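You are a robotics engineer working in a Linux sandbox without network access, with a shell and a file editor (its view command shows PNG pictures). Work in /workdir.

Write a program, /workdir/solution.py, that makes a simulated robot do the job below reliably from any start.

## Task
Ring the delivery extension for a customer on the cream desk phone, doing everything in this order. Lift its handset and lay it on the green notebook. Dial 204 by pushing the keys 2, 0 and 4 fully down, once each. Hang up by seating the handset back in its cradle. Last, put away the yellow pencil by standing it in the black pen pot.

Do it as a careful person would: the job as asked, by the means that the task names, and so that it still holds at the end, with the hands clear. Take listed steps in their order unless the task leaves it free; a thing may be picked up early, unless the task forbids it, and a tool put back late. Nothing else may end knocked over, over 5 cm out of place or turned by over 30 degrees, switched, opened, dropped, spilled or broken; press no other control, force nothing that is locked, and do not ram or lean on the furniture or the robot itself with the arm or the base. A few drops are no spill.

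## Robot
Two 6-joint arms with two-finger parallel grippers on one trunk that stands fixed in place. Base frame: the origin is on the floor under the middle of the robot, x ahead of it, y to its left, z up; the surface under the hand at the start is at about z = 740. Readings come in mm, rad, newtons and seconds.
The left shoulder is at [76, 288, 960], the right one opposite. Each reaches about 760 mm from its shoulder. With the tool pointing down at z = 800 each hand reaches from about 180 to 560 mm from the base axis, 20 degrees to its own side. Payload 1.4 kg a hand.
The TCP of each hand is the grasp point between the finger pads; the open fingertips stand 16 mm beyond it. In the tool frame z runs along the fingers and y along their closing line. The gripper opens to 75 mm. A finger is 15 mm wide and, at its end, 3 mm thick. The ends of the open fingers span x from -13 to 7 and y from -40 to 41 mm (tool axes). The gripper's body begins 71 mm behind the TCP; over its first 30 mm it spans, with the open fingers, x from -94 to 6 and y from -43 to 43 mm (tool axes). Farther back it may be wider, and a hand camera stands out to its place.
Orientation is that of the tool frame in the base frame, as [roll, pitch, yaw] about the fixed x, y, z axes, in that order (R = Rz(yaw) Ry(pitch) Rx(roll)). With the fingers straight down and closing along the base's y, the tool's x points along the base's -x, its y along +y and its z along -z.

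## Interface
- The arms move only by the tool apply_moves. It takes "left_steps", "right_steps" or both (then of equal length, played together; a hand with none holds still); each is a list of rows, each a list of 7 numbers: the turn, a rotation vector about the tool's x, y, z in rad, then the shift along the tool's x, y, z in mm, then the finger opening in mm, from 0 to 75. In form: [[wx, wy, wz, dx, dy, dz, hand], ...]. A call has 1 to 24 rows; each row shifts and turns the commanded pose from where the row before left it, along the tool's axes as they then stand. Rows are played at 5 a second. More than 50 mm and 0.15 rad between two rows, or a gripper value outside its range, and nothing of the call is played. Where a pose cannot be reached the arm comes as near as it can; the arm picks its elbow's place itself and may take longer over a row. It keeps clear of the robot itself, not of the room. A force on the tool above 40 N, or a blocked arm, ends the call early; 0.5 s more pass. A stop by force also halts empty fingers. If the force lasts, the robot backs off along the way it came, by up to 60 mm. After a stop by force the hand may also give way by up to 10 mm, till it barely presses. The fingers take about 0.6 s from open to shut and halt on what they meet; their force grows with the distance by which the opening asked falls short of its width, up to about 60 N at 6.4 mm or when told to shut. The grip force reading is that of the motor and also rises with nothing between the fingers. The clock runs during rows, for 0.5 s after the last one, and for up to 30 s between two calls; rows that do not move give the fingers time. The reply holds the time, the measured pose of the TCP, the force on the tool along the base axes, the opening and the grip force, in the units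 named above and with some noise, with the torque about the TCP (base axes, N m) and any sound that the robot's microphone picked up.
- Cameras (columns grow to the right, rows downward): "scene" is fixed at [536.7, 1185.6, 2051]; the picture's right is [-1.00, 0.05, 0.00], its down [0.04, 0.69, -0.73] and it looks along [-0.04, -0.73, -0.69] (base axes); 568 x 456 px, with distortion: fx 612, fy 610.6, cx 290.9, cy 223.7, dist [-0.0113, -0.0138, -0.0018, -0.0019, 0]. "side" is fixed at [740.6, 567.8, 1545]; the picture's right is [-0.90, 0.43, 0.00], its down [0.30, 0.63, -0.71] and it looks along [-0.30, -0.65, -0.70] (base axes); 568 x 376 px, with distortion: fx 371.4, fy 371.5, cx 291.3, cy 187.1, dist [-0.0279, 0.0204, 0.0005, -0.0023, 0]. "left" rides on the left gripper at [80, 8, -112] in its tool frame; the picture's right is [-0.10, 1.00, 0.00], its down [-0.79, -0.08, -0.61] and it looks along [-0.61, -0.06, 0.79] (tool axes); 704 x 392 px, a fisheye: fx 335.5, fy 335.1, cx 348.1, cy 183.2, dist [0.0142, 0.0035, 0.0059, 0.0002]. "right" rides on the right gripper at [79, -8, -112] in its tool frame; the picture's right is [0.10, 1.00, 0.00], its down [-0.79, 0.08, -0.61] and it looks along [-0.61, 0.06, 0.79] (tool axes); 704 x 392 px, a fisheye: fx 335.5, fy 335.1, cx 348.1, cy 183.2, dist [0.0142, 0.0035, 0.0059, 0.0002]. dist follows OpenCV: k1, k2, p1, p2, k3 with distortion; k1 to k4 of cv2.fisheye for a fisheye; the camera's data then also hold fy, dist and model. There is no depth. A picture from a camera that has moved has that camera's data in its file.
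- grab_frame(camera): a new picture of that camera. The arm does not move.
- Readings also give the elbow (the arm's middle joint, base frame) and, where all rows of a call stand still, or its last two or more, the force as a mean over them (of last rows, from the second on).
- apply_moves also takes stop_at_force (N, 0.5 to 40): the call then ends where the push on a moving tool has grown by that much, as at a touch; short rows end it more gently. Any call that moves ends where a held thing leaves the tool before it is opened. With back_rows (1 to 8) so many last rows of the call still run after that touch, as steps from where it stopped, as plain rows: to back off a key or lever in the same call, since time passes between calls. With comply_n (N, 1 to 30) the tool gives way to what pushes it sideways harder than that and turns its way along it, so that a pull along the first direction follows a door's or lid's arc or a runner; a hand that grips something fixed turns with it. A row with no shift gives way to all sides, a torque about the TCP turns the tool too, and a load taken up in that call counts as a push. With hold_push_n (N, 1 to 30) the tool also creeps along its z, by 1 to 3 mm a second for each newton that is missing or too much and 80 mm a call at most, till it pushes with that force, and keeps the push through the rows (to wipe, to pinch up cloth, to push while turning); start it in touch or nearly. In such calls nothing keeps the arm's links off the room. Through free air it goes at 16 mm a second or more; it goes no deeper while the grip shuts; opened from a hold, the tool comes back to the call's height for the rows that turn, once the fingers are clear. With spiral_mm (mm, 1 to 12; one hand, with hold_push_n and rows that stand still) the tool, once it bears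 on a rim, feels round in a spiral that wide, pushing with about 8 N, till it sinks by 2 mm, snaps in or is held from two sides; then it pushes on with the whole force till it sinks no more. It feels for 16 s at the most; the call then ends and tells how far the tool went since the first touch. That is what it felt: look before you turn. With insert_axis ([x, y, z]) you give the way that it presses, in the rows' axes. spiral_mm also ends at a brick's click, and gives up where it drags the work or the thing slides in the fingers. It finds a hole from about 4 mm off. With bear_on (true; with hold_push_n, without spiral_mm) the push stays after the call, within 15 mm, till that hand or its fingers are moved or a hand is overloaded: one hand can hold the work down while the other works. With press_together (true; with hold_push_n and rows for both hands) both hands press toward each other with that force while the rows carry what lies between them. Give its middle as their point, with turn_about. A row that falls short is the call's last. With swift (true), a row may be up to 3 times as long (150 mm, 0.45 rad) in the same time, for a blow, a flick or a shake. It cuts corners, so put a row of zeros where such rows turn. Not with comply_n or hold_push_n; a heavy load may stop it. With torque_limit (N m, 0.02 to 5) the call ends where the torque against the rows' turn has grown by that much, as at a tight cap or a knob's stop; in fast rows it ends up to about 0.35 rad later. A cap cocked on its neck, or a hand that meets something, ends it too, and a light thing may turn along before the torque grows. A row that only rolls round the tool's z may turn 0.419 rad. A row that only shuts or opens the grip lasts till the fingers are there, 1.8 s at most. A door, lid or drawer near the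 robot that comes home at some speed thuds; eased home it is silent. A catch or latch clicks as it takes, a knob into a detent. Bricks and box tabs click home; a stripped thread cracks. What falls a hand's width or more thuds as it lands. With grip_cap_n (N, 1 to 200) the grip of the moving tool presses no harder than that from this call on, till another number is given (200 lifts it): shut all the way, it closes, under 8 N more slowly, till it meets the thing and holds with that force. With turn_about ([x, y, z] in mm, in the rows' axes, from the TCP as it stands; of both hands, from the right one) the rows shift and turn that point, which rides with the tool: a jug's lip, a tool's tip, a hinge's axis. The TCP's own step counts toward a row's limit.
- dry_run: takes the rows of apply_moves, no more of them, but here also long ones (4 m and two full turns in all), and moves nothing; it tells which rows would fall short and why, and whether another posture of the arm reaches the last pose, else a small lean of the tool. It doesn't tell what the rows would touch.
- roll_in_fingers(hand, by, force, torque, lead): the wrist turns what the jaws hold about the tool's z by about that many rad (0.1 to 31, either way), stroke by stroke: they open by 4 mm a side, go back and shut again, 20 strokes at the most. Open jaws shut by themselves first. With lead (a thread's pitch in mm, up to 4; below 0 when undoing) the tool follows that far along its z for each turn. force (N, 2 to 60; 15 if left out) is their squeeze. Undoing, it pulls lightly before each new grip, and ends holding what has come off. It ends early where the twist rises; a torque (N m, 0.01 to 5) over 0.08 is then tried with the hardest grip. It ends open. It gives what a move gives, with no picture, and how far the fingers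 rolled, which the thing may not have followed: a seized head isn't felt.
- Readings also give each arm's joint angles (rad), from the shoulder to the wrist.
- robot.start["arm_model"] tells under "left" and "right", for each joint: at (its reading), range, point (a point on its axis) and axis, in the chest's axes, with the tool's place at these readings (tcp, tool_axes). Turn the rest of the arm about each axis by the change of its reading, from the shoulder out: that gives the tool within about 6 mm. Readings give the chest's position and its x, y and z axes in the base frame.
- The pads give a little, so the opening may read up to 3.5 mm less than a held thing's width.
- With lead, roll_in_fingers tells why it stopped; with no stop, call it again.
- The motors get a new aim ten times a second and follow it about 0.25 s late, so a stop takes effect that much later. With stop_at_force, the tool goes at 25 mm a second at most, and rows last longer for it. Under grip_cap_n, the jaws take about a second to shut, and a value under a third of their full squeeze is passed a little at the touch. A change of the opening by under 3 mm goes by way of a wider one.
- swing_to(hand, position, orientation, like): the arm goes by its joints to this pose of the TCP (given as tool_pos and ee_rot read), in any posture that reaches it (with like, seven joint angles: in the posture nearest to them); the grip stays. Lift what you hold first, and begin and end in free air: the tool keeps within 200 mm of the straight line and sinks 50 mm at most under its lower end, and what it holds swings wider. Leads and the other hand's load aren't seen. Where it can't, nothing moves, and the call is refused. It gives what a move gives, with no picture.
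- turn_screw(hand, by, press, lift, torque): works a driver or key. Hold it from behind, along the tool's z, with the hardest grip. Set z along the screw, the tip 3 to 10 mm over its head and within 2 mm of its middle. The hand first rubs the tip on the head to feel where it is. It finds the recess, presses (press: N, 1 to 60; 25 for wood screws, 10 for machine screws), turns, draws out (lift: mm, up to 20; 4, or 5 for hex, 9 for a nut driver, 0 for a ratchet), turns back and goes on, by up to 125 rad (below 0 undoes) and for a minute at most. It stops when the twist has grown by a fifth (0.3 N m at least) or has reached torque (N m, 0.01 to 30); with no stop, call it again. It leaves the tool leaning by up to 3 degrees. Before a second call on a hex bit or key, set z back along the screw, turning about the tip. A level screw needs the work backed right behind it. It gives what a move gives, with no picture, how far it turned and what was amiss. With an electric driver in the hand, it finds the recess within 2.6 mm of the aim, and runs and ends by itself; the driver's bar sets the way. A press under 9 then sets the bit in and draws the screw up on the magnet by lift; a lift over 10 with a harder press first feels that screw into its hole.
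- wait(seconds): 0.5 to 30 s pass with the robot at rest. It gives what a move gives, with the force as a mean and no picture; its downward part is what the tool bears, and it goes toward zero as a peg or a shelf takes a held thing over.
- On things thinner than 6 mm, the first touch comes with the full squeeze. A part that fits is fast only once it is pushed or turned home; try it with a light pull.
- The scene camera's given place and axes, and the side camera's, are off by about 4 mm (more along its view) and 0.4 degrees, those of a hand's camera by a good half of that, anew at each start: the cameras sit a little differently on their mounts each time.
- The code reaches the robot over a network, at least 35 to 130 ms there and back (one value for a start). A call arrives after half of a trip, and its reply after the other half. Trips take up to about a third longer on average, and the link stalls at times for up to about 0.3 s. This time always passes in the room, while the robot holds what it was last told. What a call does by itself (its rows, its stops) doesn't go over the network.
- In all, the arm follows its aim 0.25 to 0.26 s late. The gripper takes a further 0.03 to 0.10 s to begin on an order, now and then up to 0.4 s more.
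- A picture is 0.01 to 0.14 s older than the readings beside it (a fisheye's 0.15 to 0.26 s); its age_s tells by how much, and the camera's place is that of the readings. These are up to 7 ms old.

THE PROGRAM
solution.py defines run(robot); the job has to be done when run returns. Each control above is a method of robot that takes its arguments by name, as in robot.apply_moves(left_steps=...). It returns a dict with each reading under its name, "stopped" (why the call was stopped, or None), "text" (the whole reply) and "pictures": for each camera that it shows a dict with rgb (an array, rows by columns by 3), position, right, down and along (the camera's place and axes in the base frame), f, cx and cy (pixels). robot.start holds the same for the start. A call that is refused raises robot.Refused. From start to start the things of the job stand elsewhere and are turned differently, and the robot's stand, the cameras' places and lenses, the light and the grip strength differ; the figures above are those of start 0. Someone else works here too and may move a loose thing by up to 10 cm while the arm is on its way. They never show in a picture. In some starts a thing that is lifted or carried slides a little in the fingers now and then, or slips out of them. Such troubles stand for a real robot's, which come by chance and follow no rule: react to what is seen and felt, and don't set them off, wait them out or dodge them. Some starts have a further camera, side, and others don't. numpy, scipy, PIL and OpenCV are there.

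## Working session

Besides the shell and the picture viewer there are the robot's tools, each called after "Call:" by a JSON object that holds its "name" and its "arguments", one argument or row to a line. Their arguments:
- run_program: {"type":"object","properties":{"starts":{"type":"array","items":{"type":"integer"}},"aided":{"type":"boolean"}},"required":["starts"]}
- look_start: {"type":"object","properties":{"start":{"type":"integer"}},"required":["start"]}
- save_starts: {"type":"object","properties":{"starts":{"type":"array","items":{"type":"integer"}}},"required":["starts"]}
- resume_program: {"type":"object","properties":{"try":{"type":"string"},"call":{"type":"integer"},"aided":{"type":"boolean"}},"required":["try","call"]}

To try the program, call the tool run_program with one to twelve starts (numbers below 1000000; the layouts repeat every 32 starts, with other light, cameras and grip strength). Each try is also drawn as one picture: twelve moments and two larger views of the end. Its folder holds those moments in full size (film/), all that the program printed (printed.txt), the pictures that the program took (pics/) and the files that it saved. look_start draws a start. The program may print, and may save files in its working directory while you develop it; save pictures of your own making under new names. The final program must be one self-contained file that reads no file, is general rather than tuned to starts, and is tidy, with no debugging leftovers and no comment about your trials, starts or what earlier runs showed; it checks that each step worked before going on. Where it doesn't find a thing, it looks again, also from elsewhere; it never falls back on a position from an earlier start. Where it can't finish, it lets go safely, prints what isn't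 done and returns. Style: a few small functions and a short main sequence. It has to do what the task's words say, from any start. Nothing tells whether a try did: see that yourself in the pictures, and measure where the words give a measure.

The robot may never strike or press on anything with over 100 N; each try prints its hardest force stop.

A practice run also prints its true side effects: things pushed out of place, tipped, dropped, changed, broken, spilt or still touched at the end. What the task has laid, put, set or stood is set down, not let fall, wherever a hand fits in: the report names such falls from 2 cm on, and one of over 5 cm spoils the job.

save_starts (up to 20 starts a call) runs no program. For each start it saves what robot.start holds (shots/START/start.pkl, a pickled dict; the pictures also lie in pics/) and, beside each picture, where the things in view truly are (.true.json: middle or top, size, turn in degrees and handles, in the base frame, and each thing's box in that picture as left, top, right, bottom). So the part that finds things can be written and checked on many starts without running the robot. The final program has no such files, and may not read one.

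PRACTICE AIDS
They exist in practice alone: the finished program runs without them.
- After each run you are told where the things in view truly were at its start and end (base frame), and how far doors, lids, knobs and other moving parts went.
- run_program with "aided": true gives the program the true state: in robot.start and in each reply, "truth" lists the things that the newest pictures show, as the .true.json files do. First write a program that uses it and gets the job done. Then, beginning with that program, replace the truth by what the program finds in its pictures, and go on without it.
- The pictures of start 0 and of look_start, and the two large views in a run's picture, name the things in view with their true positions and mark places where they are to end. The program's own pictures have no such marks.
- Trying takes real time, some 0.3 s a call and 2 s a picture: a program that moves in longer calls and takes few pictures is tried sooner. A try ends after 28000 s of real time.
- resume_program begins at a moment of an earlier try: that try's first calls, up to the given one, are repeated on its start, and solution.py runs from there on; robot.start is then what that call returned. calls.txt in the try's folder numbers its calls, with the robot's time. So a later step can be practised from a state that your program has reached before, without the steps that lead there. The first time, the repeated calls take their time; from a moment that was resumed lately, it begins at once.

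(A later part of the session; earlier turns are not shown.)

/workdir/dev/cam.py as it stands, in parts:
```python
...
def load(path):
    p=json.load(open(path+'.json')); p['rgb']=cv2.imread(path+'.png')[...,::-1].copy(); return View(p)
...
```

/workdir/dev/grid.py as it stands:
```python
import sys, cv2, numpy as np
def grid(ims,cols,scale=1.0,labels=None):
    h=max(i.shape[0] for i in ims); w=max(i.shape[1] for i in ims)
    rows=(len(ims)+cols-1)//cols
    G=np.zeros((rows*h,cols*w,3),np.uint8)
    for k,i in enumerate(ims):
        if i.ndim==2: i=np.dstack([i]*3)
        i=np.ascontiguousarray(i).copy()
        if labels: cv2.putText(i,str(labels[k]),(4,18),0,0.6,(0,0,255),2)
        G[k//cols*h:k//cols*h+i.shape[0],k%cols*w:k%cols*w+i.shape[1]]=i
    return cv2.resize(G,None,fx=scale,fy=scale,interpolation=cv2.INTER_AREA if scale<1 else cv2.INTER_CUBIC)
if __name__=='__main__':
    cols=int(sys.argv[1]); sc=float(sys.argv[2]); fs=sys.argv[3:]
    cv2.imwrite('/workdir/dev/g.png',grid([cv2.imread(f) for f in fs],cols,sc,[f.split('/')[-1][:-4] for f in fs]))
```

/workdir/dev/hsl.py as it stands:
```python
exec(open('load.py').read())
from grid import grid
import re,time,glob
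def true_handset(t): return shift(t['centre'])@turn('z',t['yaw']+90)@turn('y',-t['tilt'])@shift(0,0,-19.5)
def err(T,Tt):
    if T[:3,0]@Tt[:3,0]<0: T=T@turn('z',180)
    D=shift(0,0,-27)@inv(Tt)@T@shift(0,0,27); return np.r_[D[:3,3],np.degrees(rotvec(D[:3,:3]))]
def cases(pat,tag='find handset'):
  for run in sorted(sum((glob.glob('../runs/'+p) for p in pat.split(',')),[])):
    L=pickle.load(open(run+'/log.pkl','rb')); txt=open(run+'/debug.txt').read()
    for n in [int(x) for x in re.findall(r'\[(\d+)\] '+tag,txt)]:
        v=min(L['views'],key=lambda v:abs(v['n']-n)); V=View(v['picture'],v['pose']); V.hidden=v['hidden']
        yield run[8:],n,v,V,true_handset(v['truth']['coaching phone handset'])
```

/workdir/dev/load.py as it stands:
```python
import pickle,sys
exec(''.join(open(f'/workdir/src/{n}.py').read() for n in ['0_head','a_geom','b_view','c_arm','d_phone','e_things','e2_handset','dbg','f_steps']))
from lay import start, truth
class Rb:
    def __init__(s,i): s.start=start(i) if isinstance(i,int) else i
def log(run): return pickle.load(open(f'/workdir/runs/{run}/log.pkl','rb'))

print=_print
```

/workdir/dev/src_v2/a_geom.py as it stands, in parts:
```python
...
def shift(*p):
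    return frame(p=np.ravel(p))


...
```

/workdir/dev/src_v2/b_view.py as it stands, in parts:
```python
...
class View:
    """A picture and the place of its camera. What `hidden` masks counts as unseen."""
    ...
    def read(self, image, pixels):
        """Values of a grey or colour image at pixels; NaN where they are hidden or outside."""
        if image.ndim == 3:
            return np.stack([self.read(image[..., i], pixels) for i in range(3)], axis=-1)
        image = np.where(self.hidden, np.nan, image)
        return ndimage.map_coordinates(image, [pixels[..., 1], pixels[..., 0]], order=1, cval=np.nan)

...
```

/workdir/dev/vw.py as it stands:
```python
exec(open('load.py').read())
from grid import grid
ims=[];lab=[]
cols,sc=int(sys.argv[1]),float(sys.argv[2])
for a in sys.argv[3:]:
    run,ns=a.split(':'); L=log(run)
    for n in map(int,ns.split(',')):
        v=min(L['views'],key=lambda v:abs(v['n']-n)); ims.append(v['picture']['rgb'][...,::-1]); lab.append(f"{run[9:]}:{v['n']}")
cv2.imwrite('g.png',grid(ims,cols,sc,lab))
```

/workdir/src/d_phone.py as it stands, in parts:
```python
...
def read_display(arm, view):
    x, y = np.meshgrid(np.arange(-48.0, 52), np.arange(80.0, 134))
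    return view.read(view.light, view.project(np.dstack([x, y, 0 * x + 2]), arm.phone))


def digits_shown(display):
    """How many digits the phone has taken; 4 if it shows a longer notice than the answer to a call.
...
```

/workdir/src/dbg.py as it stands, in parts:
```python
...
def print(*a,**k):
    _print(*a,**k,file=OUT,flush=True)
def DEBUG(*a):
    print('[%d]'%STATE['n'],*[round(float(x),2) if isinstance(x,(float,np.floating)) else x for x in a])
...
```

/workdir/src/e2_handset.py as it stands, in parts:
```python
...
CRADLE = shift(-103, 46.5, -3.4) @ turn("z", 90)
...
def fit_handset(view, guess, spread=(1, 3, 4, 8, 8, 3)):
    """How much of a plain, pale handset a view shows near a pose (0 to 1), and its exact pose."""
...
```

```bash
cd /workdir/dev; python3 vw.py 3 0.9 015_start100:191,195,200 015_start104:206,243,249
```

```text
(no output)
```

View /workdir/dev/g.png

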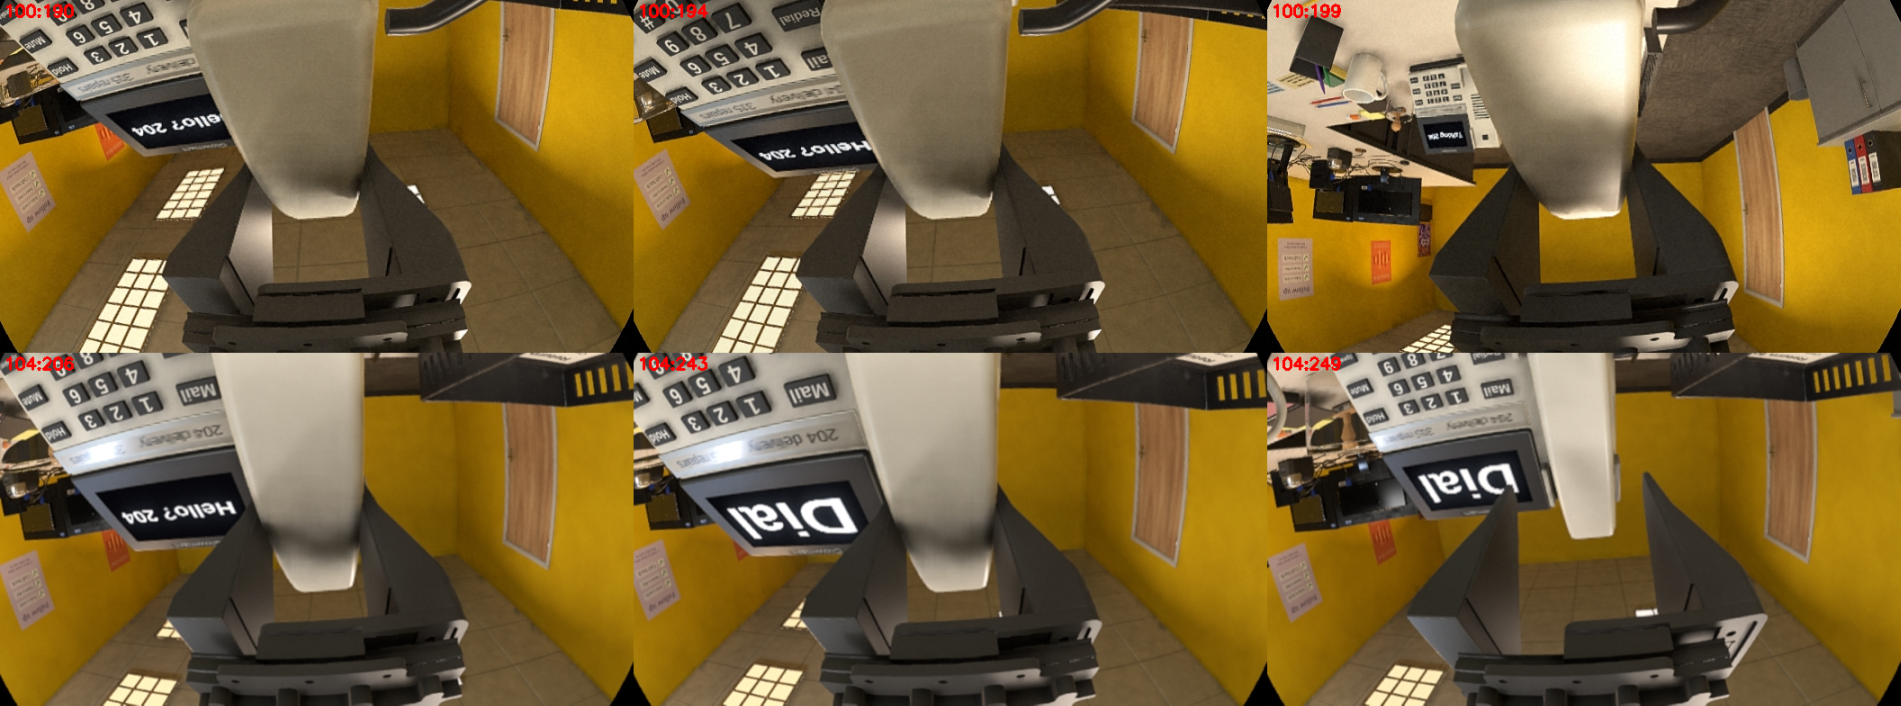

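```bash
cd /workdir/dev; grep -h "track" ../runs/015*/debug.txt | awk '{printf "%.2f\n",$4/$5}' | sort | uniq -c | awk '{printf "%s:%s ",$2,$1}'; echo; cat > sc1.py <<'E'
exec(open('hsl.py').read()); DEBUG=lambda *a:0
class A: pass
def disp(v):
    V=View(v['picture'],v['pose']); V.hidden=v['hidden']; a=A(); a.phone=v['phone']; return V,read_display(a,V)
def like(a,b):
    a,b=(d[12:-12,8:-8]-np.nanmean(d[12:-12,8:-8],axis=1,keepdims=True) for d in (a,b))
    seen=np.isfinite(a+b); return np.corrcoef(a[seen],b[seen])[0,1]
ims=[]
for run in sorted(glob.glob('../runs/015*')):
    L=pickle.load(open(run+'/log.pkl','rb')); txt=open(run+'/debug.txt').read()
    at=lambda n:[v for v in L['views'] if v['n']<=n][-1]
    n=[int(x) for x in re.findall(r'\[(\d+)\] text height',txt)][-1]
    _,call=disp(at(n)); ims.append(call)
    nx=[v for v in L['views'] if v['n']>n and v['opening']<45 and v['side']=='left' and v['tool'][2,3]>880][0]
    d=disp(nx)[1]; ims.append(d)
    s=run[8:]+' same %.2f'%like(call,d)
    for n in [int(x) for x in re.findall(r'\[(\d+)\] seated',txt)]:
        V,d=disp(at(n)); seat=at(n)['phone']@CRADLE
        s+=' | other %.2f digits %d '%(like(call,d),digits_shown(d))
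        for a in (0,16,32):
            sc,T=fit_handset(V,seat@shift(a,0,0),(.01,.01,1,8,4,.01)); s+=' %.2f@%.1f'%(sc,(inv(seat)@T)[0,3])
    ims.append(d); print(s)
cv2.imwrite('g.png',grid([np.uint8(np.nan_to_num(d)[::-1]**2) for d in ims],6,3))
E
python3 sc1.py 2>&1 | grep -v Warn
```

```text
0.17:1 0.24:1 0.29:1 0.32:5 0.34:2 0.35:1 0.36:2 0.37:1 0.39:1 0.40:1 0.41:3 0.43:1 0.46:3 0.47:2 0.48:1 0.51:1 0.52:1 0.53:1 0.59:2 0.66:1 0.67:2 0.73:1 0.74:1 0.82:1 0.84:1 0.85:1 0.86:4 0.87:1 0.88:8 0.89:5 0.90:7 0.91:13 0.92:12 0.93:11 0.94:9 0.95:9 0.96:5 0.97:13 0.98:13 0.99:17 1.00:5 
015_start100 same 0.74
015_start101 same 0.90 | other 0.24 digits 4  0.66@1.0 0.61@18.7 0.46@34.4
015_start102 same 0.90 | other -0.01 digits 4  0.76@0.3 0.38@19.1 0.42@34.0
015_start103 same 0.92 | other 0.05 digits 4  0.64@0.9 0.64@19.9 0.54@34.5
015_start104 same 0.87 | other -0.08 digits 0  0.51@2.0 0.51@18.3 0.72@34.2
015_start105 same 0.97 | other 0.21 digits 3  0.69@0.7 0.51@20.0 0.46@35.4 | other 0.04 digits 4  0.70@0.6 0.48@19.0 0.49@34.2
015_start106 same 0.89 | other 0.21 digits 3  0.60@0.4 0.52@21.1 0.46@36.1
015_start107 same 0.93 | other 0.21 digits 3  0.62@0.5 0.40@20.5 0.39@35.6 | other 0.05 digits 4  0.77@0.4 0.45@17.8 0.42@34.0
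```

View /workdir/dev/g.png

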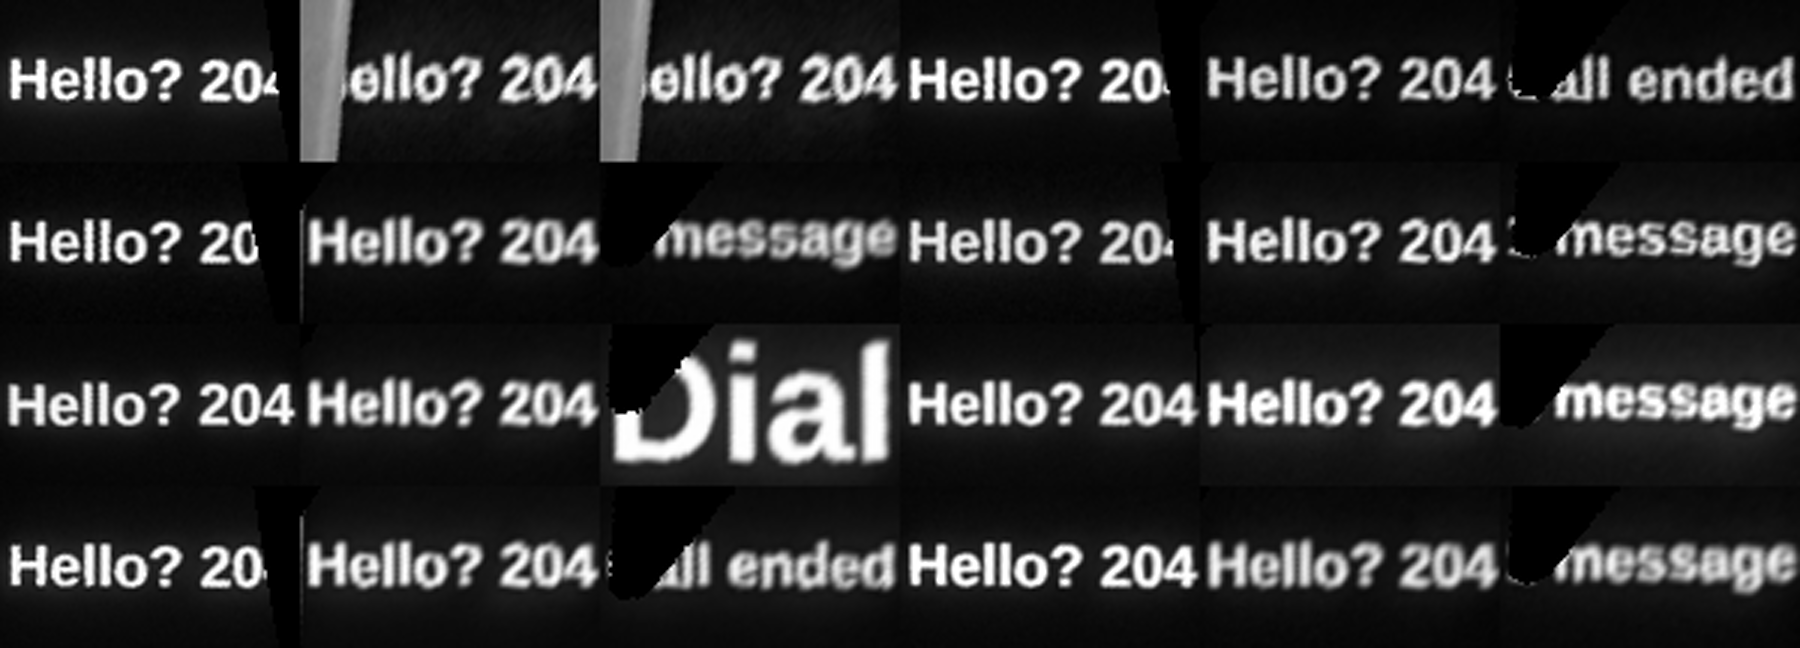

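```bash
cd /workdir && cat build.sh && wc -l src/*.py && cat src/0_head.py src/a_geom.py src/b_view.py src/c_arm.py
```

```text
#!/bin/sh
# build.sh [final | extra.py]
cd /workdir
if [ "$1" = final ]; then
  cat src/0_head.py src/a_geom.py src/b_view.py src/c_arm.py src/d_phone.py src/e_things.py src/e2_handset.py src/f_steps.py | grep -v '^ *@\?DEBUG' > solution.py
else
  cat src/0_head.py src/a_geom.py src/b_view.py src/c_arm.py src/d_phone.py src/e_things.py src/e2_handset.py src/dbg.py src/f_steps.py $1 > solution.py
fi
python3 -c "import ast;ast.parse(open('/workdir/solution.py').read())"; wc -l solution.py
   19 src/0_head.py
   54 src/a_geom.py
   90 src/b_view.py
  268 src/c_arm.py
  142 src/d_phone.py
   60 src/dbg.py
   68 src/e2_handset.py
   98 src/e_things.py
  398 src/f_steps.py
 1197 total
"""Ring extension 204 on the desk phone, hang up, and put the pencil in its pot.

Lengths are in mm and angles in degrees; a pose is a 4 x 4 matrix in the base frame.
"""
from collections import namedtuple
from contextlib import suppress
from itertools import pairwise, product
from types import SimpleNamespace

import cv2
import numpy as np
from numpy.linalg import inv, norm
from scipy import ndimage
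from scipy.optimize import least_squares
from scipy.spatial.transform import Rotation

DESK = 740.0


# ---------------------------------------------------------------- geometry

def rotation(vector):
    return Rotation.from_rotvec(vector).as_matrix()


def rotvec(R):
    return Rotation.from_matrix(R).as_rotvec()


def frame(R=np.eye(3), p=(0, 0, 0)):
    T = np.eye(4)
    T[:3, :3], T[:3, 3] = R, p
    return T


def shift(*p):
    return frame(p=np.ravel(p))


def turn(axis, degrees):
    return frame(rotation(np.radians(degrees) * np.eye(3)["xyz".index(axis)]))


def twist(x):
    return frame(rotation(x[:3]), x[3:6])


def apply(T, points):
    return np.asarray(points) @ T[:3, :3].T + T[:3, 3]


def unit(v):
    return v / (norm(v, axis=-1, keepdims=True) + 1e-12)


def gap(A, B):
    """Distance (mm) and angle (degrees) between two poses."""
    return norm(A[:3, 3] - B[:3, 3]), np.degrees(norm(rotvec(A[:3, :3].T @ B[:3, :3])))


def between(A, B, t):
    return frame(A[:3, :3] @ rotation(t * rotvec(A[:3, :3].T @ B[:3, :3])), (1 - t) * A[:3, 3] + t * B[:3, 3])


def heading(v):
    return np.degrees(np.arctan2(v[1], v[0]))


def hand_pose(position, yaw, pitch, roll=0):
    """Fingers point along yaw, pitch degrees below level; with no roll the camera hangs underneath."""
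    return shift(position) @ turn("z", yaw) @ turn("y", 90 + pitch) @ turn("z", roll)


# ---------------------------------------------------------------- pictures

def camera_pose(picture):
    axes = np.column_stack([picture["right"], picture["down"], picture["along"]])
    return frame(Rotation.from_matrix(axes).as_matrix(), picture["position"])


class View:
    """A picture and the place of its camera. What `hidden` masks counts as unseen."""

    def __init__(self, picture, pose=None):
        self.picture = picture
        self.pose = camera_pose(picture) if pose is None else pose
        self.rgb = picture["rgb"].astype(np.float32)
        self.light = np.sqrt(self.rgb.mean(axis=2))
        self.hidden = np.zeros(self.light.shape, np.uint8)

    def project(self, points, T=np.eye(4)):
        """Pixels of points that are given in the frame T."""
        p, d = self.picture, self.picture["dist"]
        x, y, z = np.moveaxis(apply(inv(self.pose) @ T, points), -1, 0)
        if p["model"] == "fisheye":
            r = np.hypot(x, y) + 1e-9
            t = np.arctan2(r, z)
            k = t * (1 + t**2 * (d[0] + t**2 * (d[1] + t**2 * (d[2] + t**2 * d[3])))) / r
            a, b = k * x, k * y
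        else:
            x, y = np.clip([x, y] / np.maximum(z, 1), -1.2, 1.2)
            s = x * x + y * y
            k = 1 + s * (d[0] + s * (d[1] + s * d[4]))
            a = k * x + 2 * d[2] * x * y + d[3] * (s + 2 * x * x)
            b = k * y + 2 * d[3] * x * y + d[2] * (s + 2 * y * y)
        return np.stack([p["f"] * a + p["cx"], p["fy"] * b + p["cy"]], axis=-1)

    def read(self, image, pixels):
        """Values of a grey or colour image at pixels; NaN where they are hidden or outside."""
        if image.ndim == 3:
            return np.stack([self.read(image[..., i], pixels) for i in range(3)], axis=-1)
        image = np.where(self.hidden, np.nan, image)
        return ndimage.map_coordinates(image, [pixels[..., 1], pixels[..., 0]], order=1, cval=np.nan)

    def hide(self, points, T, margin=5):
        hull = cv2.convexHull(np.int32(self.project(points, T).clip(-3000, 3000)))
        cv2.fillConvexPoly(self.hidden, hull, 1)
        cv2.polylines(self.hidden, [hull], True, 1, 2 * margin)


def find_edges(view, image, T, points, normals, tangents, reach):
    """Seeks a rise of a grey image, or any change of a colour image, along each normal, up to `reach` mm away.

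    Returns which points have one, its pixel and the direction across it."""
    steps = np.arange(-24, 25) * reach / 14
    profiles = view.read(image, view.project(points[:, None] + normals[:, None] * steps[:, None], T))
    slopes = ndimage.gaussian_filter1d(profiles, 4, axis=1, order=1, truncate=2.4)[:, 10:-10]
    if image.ndim == 3:
        slopes = norm(slopes, axis=2)
    seen = np.isfinite(slopes).all(axis=1)
    slopes = np.nan_to_num(slopes)
    best = slopes[:, 1:-1].argmax(axis=1) + 1
    a, b, c = (slopes[np.arange(len(points)), best + i] for i in (-1, 0, 1))
    found = seen & (b >= np.maximum(a, c)) & (b > 0.2 * np.percentile(b[seen], 75) if seen.any() else False)
    offsets = (best - 14 + np.clip(0.5 * (a - c) / (a - 2 * b + c - 1e-9), -1, 1)) * reach / 14
    edge = points + normals * offsets[:, None]
    pixels = view.project(edge, T)
    return seen, found, pixels, unit(view.project(edge + tangents, T) - pixels)[:, ::-1] * [1, -1]


def fit_edges(view, image, T, outline, reaches, spread, within=0.8):
    """Moves the pose T until the model's outline lies on the picture's edges.

    `outline` gives points, normals and tangents as seen from an eye in the model's frame; `spread`
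    tells how far T may be off (degrees about, then mm along its axes). Returns the pose, the number
    of points that agree with it, and the number in view."""
    scale = np.r_[np.radians(spread[:3]), spread[3:]]
    x = np.zeros(6)
    for reach in reaches:
        pose = T @ twist(x * scale)
        points, normals, tangents = outline(apply(inv(pose), view.pose[:3, 3]))
        seen, found, pixels, across = find_edges(view, image, pose, points, normals, tangents, reach)
        if found.sum() < 8:
            return T, 0, seen.sum()

        def misses(x):
            return np.sum((view.project(points[found], T @ twist(x * scale)) - pixels[found]) * across[found], axis=1)

        soft = max(0.4, reach / 4)
        x = least_squares(lambda x: np.r_[np.arcsinh(misses(x) / soft), x], x, loss="cauchy", f_scale=2, max_nfev=30).x
    return T @ twist(x * scale), np.sum(abs(misses(x)) < within), seen.sum()


# ---------------------------------------------------------------- arms

JOINTS = [0, 1, 3, 4, 5, 6]
SLACK = np.array([2.5, 10, 6.5, 4, 3.5, 4]) / 1000  # rad by which friction lets each joint trail its aim
TIP = np.array([1.0, 0.0, 16.0])
FINGER = np.array([(x, y, z) for z, back, thick in [(16, -5, 3), (-15, -25, 8), (-45, -55, 18), (-71, -94, 24)]
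                   for x in (back, 7) for y in (0, thick)])
FINGER_RIM = np.array([(-37.3, 0, -32.8), (-20.9, 0, -5.8), (-4.5, 0, 14.7), (6.8, 0, 14.4), (6.8, 2.6, 14.4),
                       (7.5, 7, -13), (7.5, 9.8, -19.8), (7.5, 15.2, -32.8)])  # as its camera sees it
BODY = np.array([*product(range(-94, 8, 20), range(-48, 49, 16), (-62, -100, -140)),
                 *product((30, 60, 100), (-28, 0, 28), (-95, -135))])  # with the camera
UP = np.array([0.0, 0.0, 1.0])


def finger_outline(eye):
    points, normals, tangents = [], [], []
    for side in (1, -1):
        for a, b in pairwise((FINGER_RIM + [0, 37.5, 0]) * [1, side, 1]):
            for point in np.linspace(a, b, int(norm(b - a) / 4) + 4)[1:-1]:
                points.append(point)
                normals.append(side * np.cross(b - a, point - eye))
                tangents.append(b - a)
    return np.array(points), unit(np.array(normals)), unit(np.array(tangents))


class Unfinished(Exception):
    """A step that could not be done."""


class Lost(Exception):
    """A thing has left the hand, or the place where it was seen."""


class Arm:
    """One arm. Its poses are true ones: the readings, corrected by what its camera has seen."""

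    def __init__(self, robot, side, readings):
        self.robot, self.side, self.readings = robot, side, readings
        model, chest = robot.start["arm_model"][side], np.array(robot.start["chest position"])
        self.zero, self.limits, self.axes = (np.array(model[k])[JOINTS] for k in ("at", "range", "axis"))
        self.pivots = np.array(model["point"])[JOINTS] + chest
        self.tool = frame(Rotation.from_matrix(np.transpose(model["tool_axes"])).as_matrix(), model["tcp"] + chest)
        self.mount = inv(self.read_pose()) @ camera_pose(robot.start["pictures"][side])
        self.offsets, self.base, self.sightings = np.zeros(6), np.zeros(3), []
        self.lead, self.pressing, self.opening, self.held = np.zeros(6), False, 75.0, 0
        self.shoulder, self.phone, self.taken_at = self.pivots[0], None, None
        self.keep_within(35)

    def keep_within(self, overreach):
        """Keeps the joints off their ends and the elbow bent: nearly straight, the readings go astray."""
        self.low, self.high = self.limits.T + np.array([[1], [-1]]) * [0.05, 0.05, 0.05, 0.17, 0.15, 0.05]
        self.low[2] = 0.24 + 2 * np.arccos(1 - (11 + max(0, overreach)) / 528)

    def reading(self, name):
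        return np.array(self.readings[f"{self.side}_{name}"])

    def read_pose(self):
        return frame(Rotation.from_euler("xyz", self.reading("ee_rot")).as_matrix(), self.reading("tool_pos"))

    def joints(self):
        return self.reading("joint angles")[JOINTS]

    def chain(self, q):
        """The tool's pose, and each joint's pivot and axis, at the joint angles q."""
        T, pivots, axes = np.eye(4), [], []
        for pivot, axis, R in zip(self.pivots, self.axes, rotation(self.axes * (q - self.zero)[:, None])):
            pivots.append(apply(T, pivot))
            axes.append(T[:3, :3] @ axis)
            T = T @ frame(R, pivot - R @ pivot)
        return T @ self.tool, np.array(pivots), np.array(axes)

    def true_pose(self, q):
        return shift(self.base) @ self.chain(q + self.offsets)[0]

    def pose(self):
        q = self.joints()
        return self.true_pose(q) @ inv(self.chain(q)[0]) @ self.read_pose()

    def solve(self, goal, q=(0, 0.3, 1.6, 0.6, 1.6, 0)):
        """The joint readings that come nearest to a true pose, and by how much they miss it."""
        q = np.array(q)
        low, high = np.minimum(self.low, q), np.maximum(self.high, q)
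        for _ in range(40):
            T, pivots, axes = self.chain(q + self.offsets)
            miss = np.r_[goal[:3, 3] - self.base - T[:3, 3], 200 * rotvec(goal[:3, :3] @ T[:3, :3].T)]
            if norm(miss) < 0.02:
                break
            jacobian = np.vstack([np.cross(axes, T[:3, 3] - pivots).T, 200 * axes.T])
            pull = jacobian.T @ miss
            jacobian[:, (q <= low) & (pull < 0) | (q >= high) & (pull > 0)] = 0
            step = np.linalg.solve(jacobian.T @ jacobian + 50 * np.eye(6), jacobian.T @ miss)
            q = np.clip(q + step * min(1, 0.4 / (abs(step).max() + 1e-9)), low, high)
            if abs(step).max() < 1e-5:
                break
        return q, norm(miss)

    def reaches(self, *goals, within=0.5):
        return all(self.solve(goal)[1] < within for goal in goals)

    def bearing(self, point):
        return heading(point - self.shoulder)

    def play(self, rows):
        rows = [[*map(float, row), float(self.opening)] for row in rows]
        self.readings.update(self.robot.apply_moves(**{f"{self.side}_steps": rows}))
        if self.held and ("left the tool" in self.readings["text"] or self.reading("opening") < self.held / 2):
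            self.held = 0
            raise Lost
        return self.readings["stopped"]

    def rows_through(self, aims):
        rows = []
        for A, B in pairwise(self.chain(q)[0] for q in aims):
            distance, angle = gap(A, B)
            parts = int(max(distance / 48, angle / 8.3)) + 1
            for i in range(parts):
                step = inv(between(A, B, i / parts)) @ between(A, B, (i + 1) / parts)
                rows.append(np.r_[rotvec(step[:3, :3]), step[:3, 3]])
        return rows

    def move(self, goal, step=35, lead=None):
        """Goes straight to a pose, `step` mm a row. Tells why it stopped early.

        Each joint's aim runs ahead of it by its slack, or by the given lead."""
        start = self.pose()
        distance, angle = gap(start, goal)
        path = [self.solve(start, self.joints())[0]]
        for t in np.linspace(0, 1, int(max(distance, 5 * angle) / step) + 2)[1:]:
            q, miss = self.solve(between(start, goal, t), path[-1])
            path.append(q)
        if miss > 50 and self.reaches(goal):
            path = np.linspace(path[0], self.solve(goal)[0], 2 * len(path))
        if lead is None:
            leads = SLACK * np.clip(np.diff(path, axis=0) / 0.002, -1, 1)
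            last = self.lead if self.pressing else np.clip(self.lead, -SLACK, SLACK)  # what lies beyond it is sag
            aims = [path[0] + last, path[0] + leads[0], *(path[1:] + leads)]
        else:
            aims = [path[0] + self.lead, path[-1] + lead]
        rows, self.lead, self.pressing = self.rows_through(aims), np.zeros(6), lead is not None
        for i in range(0, len(rows), 24):
            if self.play(rows[i:i + 24]):
                return self.readings["stopped"]
        self.lead = aims[-1] - self.solve(self.pose(), path[-1])[0]
        return None

    def settle(self, goal, within=1.2, step=35):
        """Moves to a pose and makes up for sag."""
        for _ in range(5):
            stopped = self.move(goal, step)
            distance, angle = gap(self.pose(), goal)
            DEBUG_MOVE(self, distance, angle)
            if stopped or max(distance, 2 * angle) < within:
                break
        return stopped

    def creep(self, start, way, reach, step=1.5):
        """Runs up to a pose and inches on, with no joint turning back. Yields how far the tool lags after each step."""
        self.move(start)
        lead = self.lead
        for depth in np.arange(step, reach, step):
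            if self.move(shift(way * depth) @ start, lead=lead):
                return
            yield depth - way @ (self.pose() - start)[:3, 3]

    def touch(self, start, way, reach, give=4):
        """Inches on until something holds the tool up."""
        for lag in self.creep(start, way, reach, 2):
            DEBUG_LAG(lag)
            if lag > give:
                break

    def withdraw(self, goal):
        """Leaves what it presses at one stroke, with all joints turning back together."""
        way = self.solve(goal, self.joints())[0] - self.solve(self.pose(), self.joints())[0]
        self.move(goal, lead=np.sign(way) * (abs(way) > 0.004) * SLACK * [1, 2.2, 1.5, 1, 1, 1])

    def grip(self, opening):
        self.opening, self.held = opening, 0
        self.play(np.zeros((3, 6)))

    def take(self, least, most):
        """Shuts the fingers on a thing whose width lies in that range."""
        opening = self.opening
        self.grip(0)
        DEBUG("take", self.reading("opening"))
        if not least < self.reading("opening") < most:
            self.grip(opening)
            raise Lost
        self.held, self.taken_at = float(self.reading("opening")), self.pose()

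    def put_back(self):
        """Sets down what the hand still holds where it was taken, and lifts the hand clear."""
        if self.held:
            self.rise(200)
            self.move(shift(70 * UP) @ self.taken_at, 20)
            self.touch(shift(20 * UP) @ self.taken_at, -UP, 40)
            self.grip(self.held + 25)
        self.move(self.pose() @ shift(0, 0, -60), 20)
        self.rise(240)

    def gripper(self, opening):
        """The corners of the two fingers, in the tool's frame."""
        return [(FINGER + [0, opening / 2, 0]) * [1, side, 1] for side in (1, -1)]

    def picture(self):
        self.readings.update(self.robot.wait(seconds=0.5))
        return self.robot.grab_frame(camera=self.side)["pictures"][self.side]

    def look(self):
        """A view from the hand at rest, with the gripper masked out."""
        view = View(self.picture(), self.pose() @ self.mount)
        for finger, i in product(self.gripper(self.reading("opening")), range(0, len(FINGER) - 4, 4)):
            view.hide(finger[i:i + 8], self.pose())
        view.hidden[int(view.project(np.array([7.0, 0, -58]), self.pose())[1]):] = 1
        DEBUG_VIEW(self, view)
        return view

    def align_camera(self):
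        """Learns how the camera sits on the hand from where it sees the open fingers against the desk."""
        self.rise(200)
        self.grip(75)
        lightest = 0
        for x, y in [(330, 0.5), (330, 1.1), (400, 0.8), (280, 0.8)]:
            self.move(hand_pose([x, y * self.shoulder[1], DESK + 200], 0, 95))
            view = View(self.picture(), self.mount)
            lightest = np.maximum(lightest, np.sqrt(view.rgb.max(axis=2)))
            T, agree, seen = fit_edges(view, lightest, np.eye(4), finger_outline, (8, 6, 4, 2, 1.5), (0.15,) * 3 + (3,) * 3)
            DEBUG("align", self.side, agree, seen, apply(T, TIP) - TIP)
            if agree > 0.9 * seen:
                break
        self.mount = inv(T) @ self.mount

    def look_down(self, point, distance=410, aside=0):
        """A view from above that shows a point just over the fingertips."""
        hand = hand_pose((0, 0, 0), self.bearing(point) + aside, 84)
        self.move(shift(point - apply(hand @ self.mount, distance * unit(np.array([0, -0.2, 1])))) @ hand)
        return self.look()

    def rise(self, height=300):
        """Goes straight up until the tool is that high over the desk."""
        missing = DESK + height - self.pose()[2, 3]
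        if missing > 20:
            self.move(shift(missing * UP) @ self.pose())

    def park(self):
        self.rise(240)
        self.move(hand_pose(self.shoulder * [1, 1.05, 0] + [230, 0, DESK + 350], 0, 50))

    def calibrate(self, seen, height, upward):
        """Fits the joints' offsets to the sightings of a thing of known height and tilt. Returns its pose anew."""
        q, in_hand = self.joints(), inv(self.pose()) @ seen
        self.sightings.append((q, inv(self.true_pose(q)) @ seen, norm(in_hand[:3, 3]) / 250 + 0.7))
        home = np.array([0, 0.47, 1.63, 1.04, 1.57, 0])
        spread = np.r_[np.radians([1, 1, 1, 5, 2, 2]), 30, 30, 30]

        def misses(x):
            self.offsets, self.base = np.split(x * spread, [6])
            out = [x, (self.true_pose(home) - self.chain(home)[0])[:3, 3] / 6]
            for q, sighting, doubt in self.sightings[-12:]:
                T = self.true_pose(q) @ sighting
                out.append(np.r_[np.degrees(T[:2, :3] @ upward) / 0.5, (T[2, 3] - height) / 2.5] / doubt)
            return np.concatenate(out)

        misses(least_squares(misses, np.r_[self.offsets, self.base] / spread, loss="soft_l1", f_scale=2).x)
        self.keep_within(self.base[0])
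        return self.pose() @ in_hand
```

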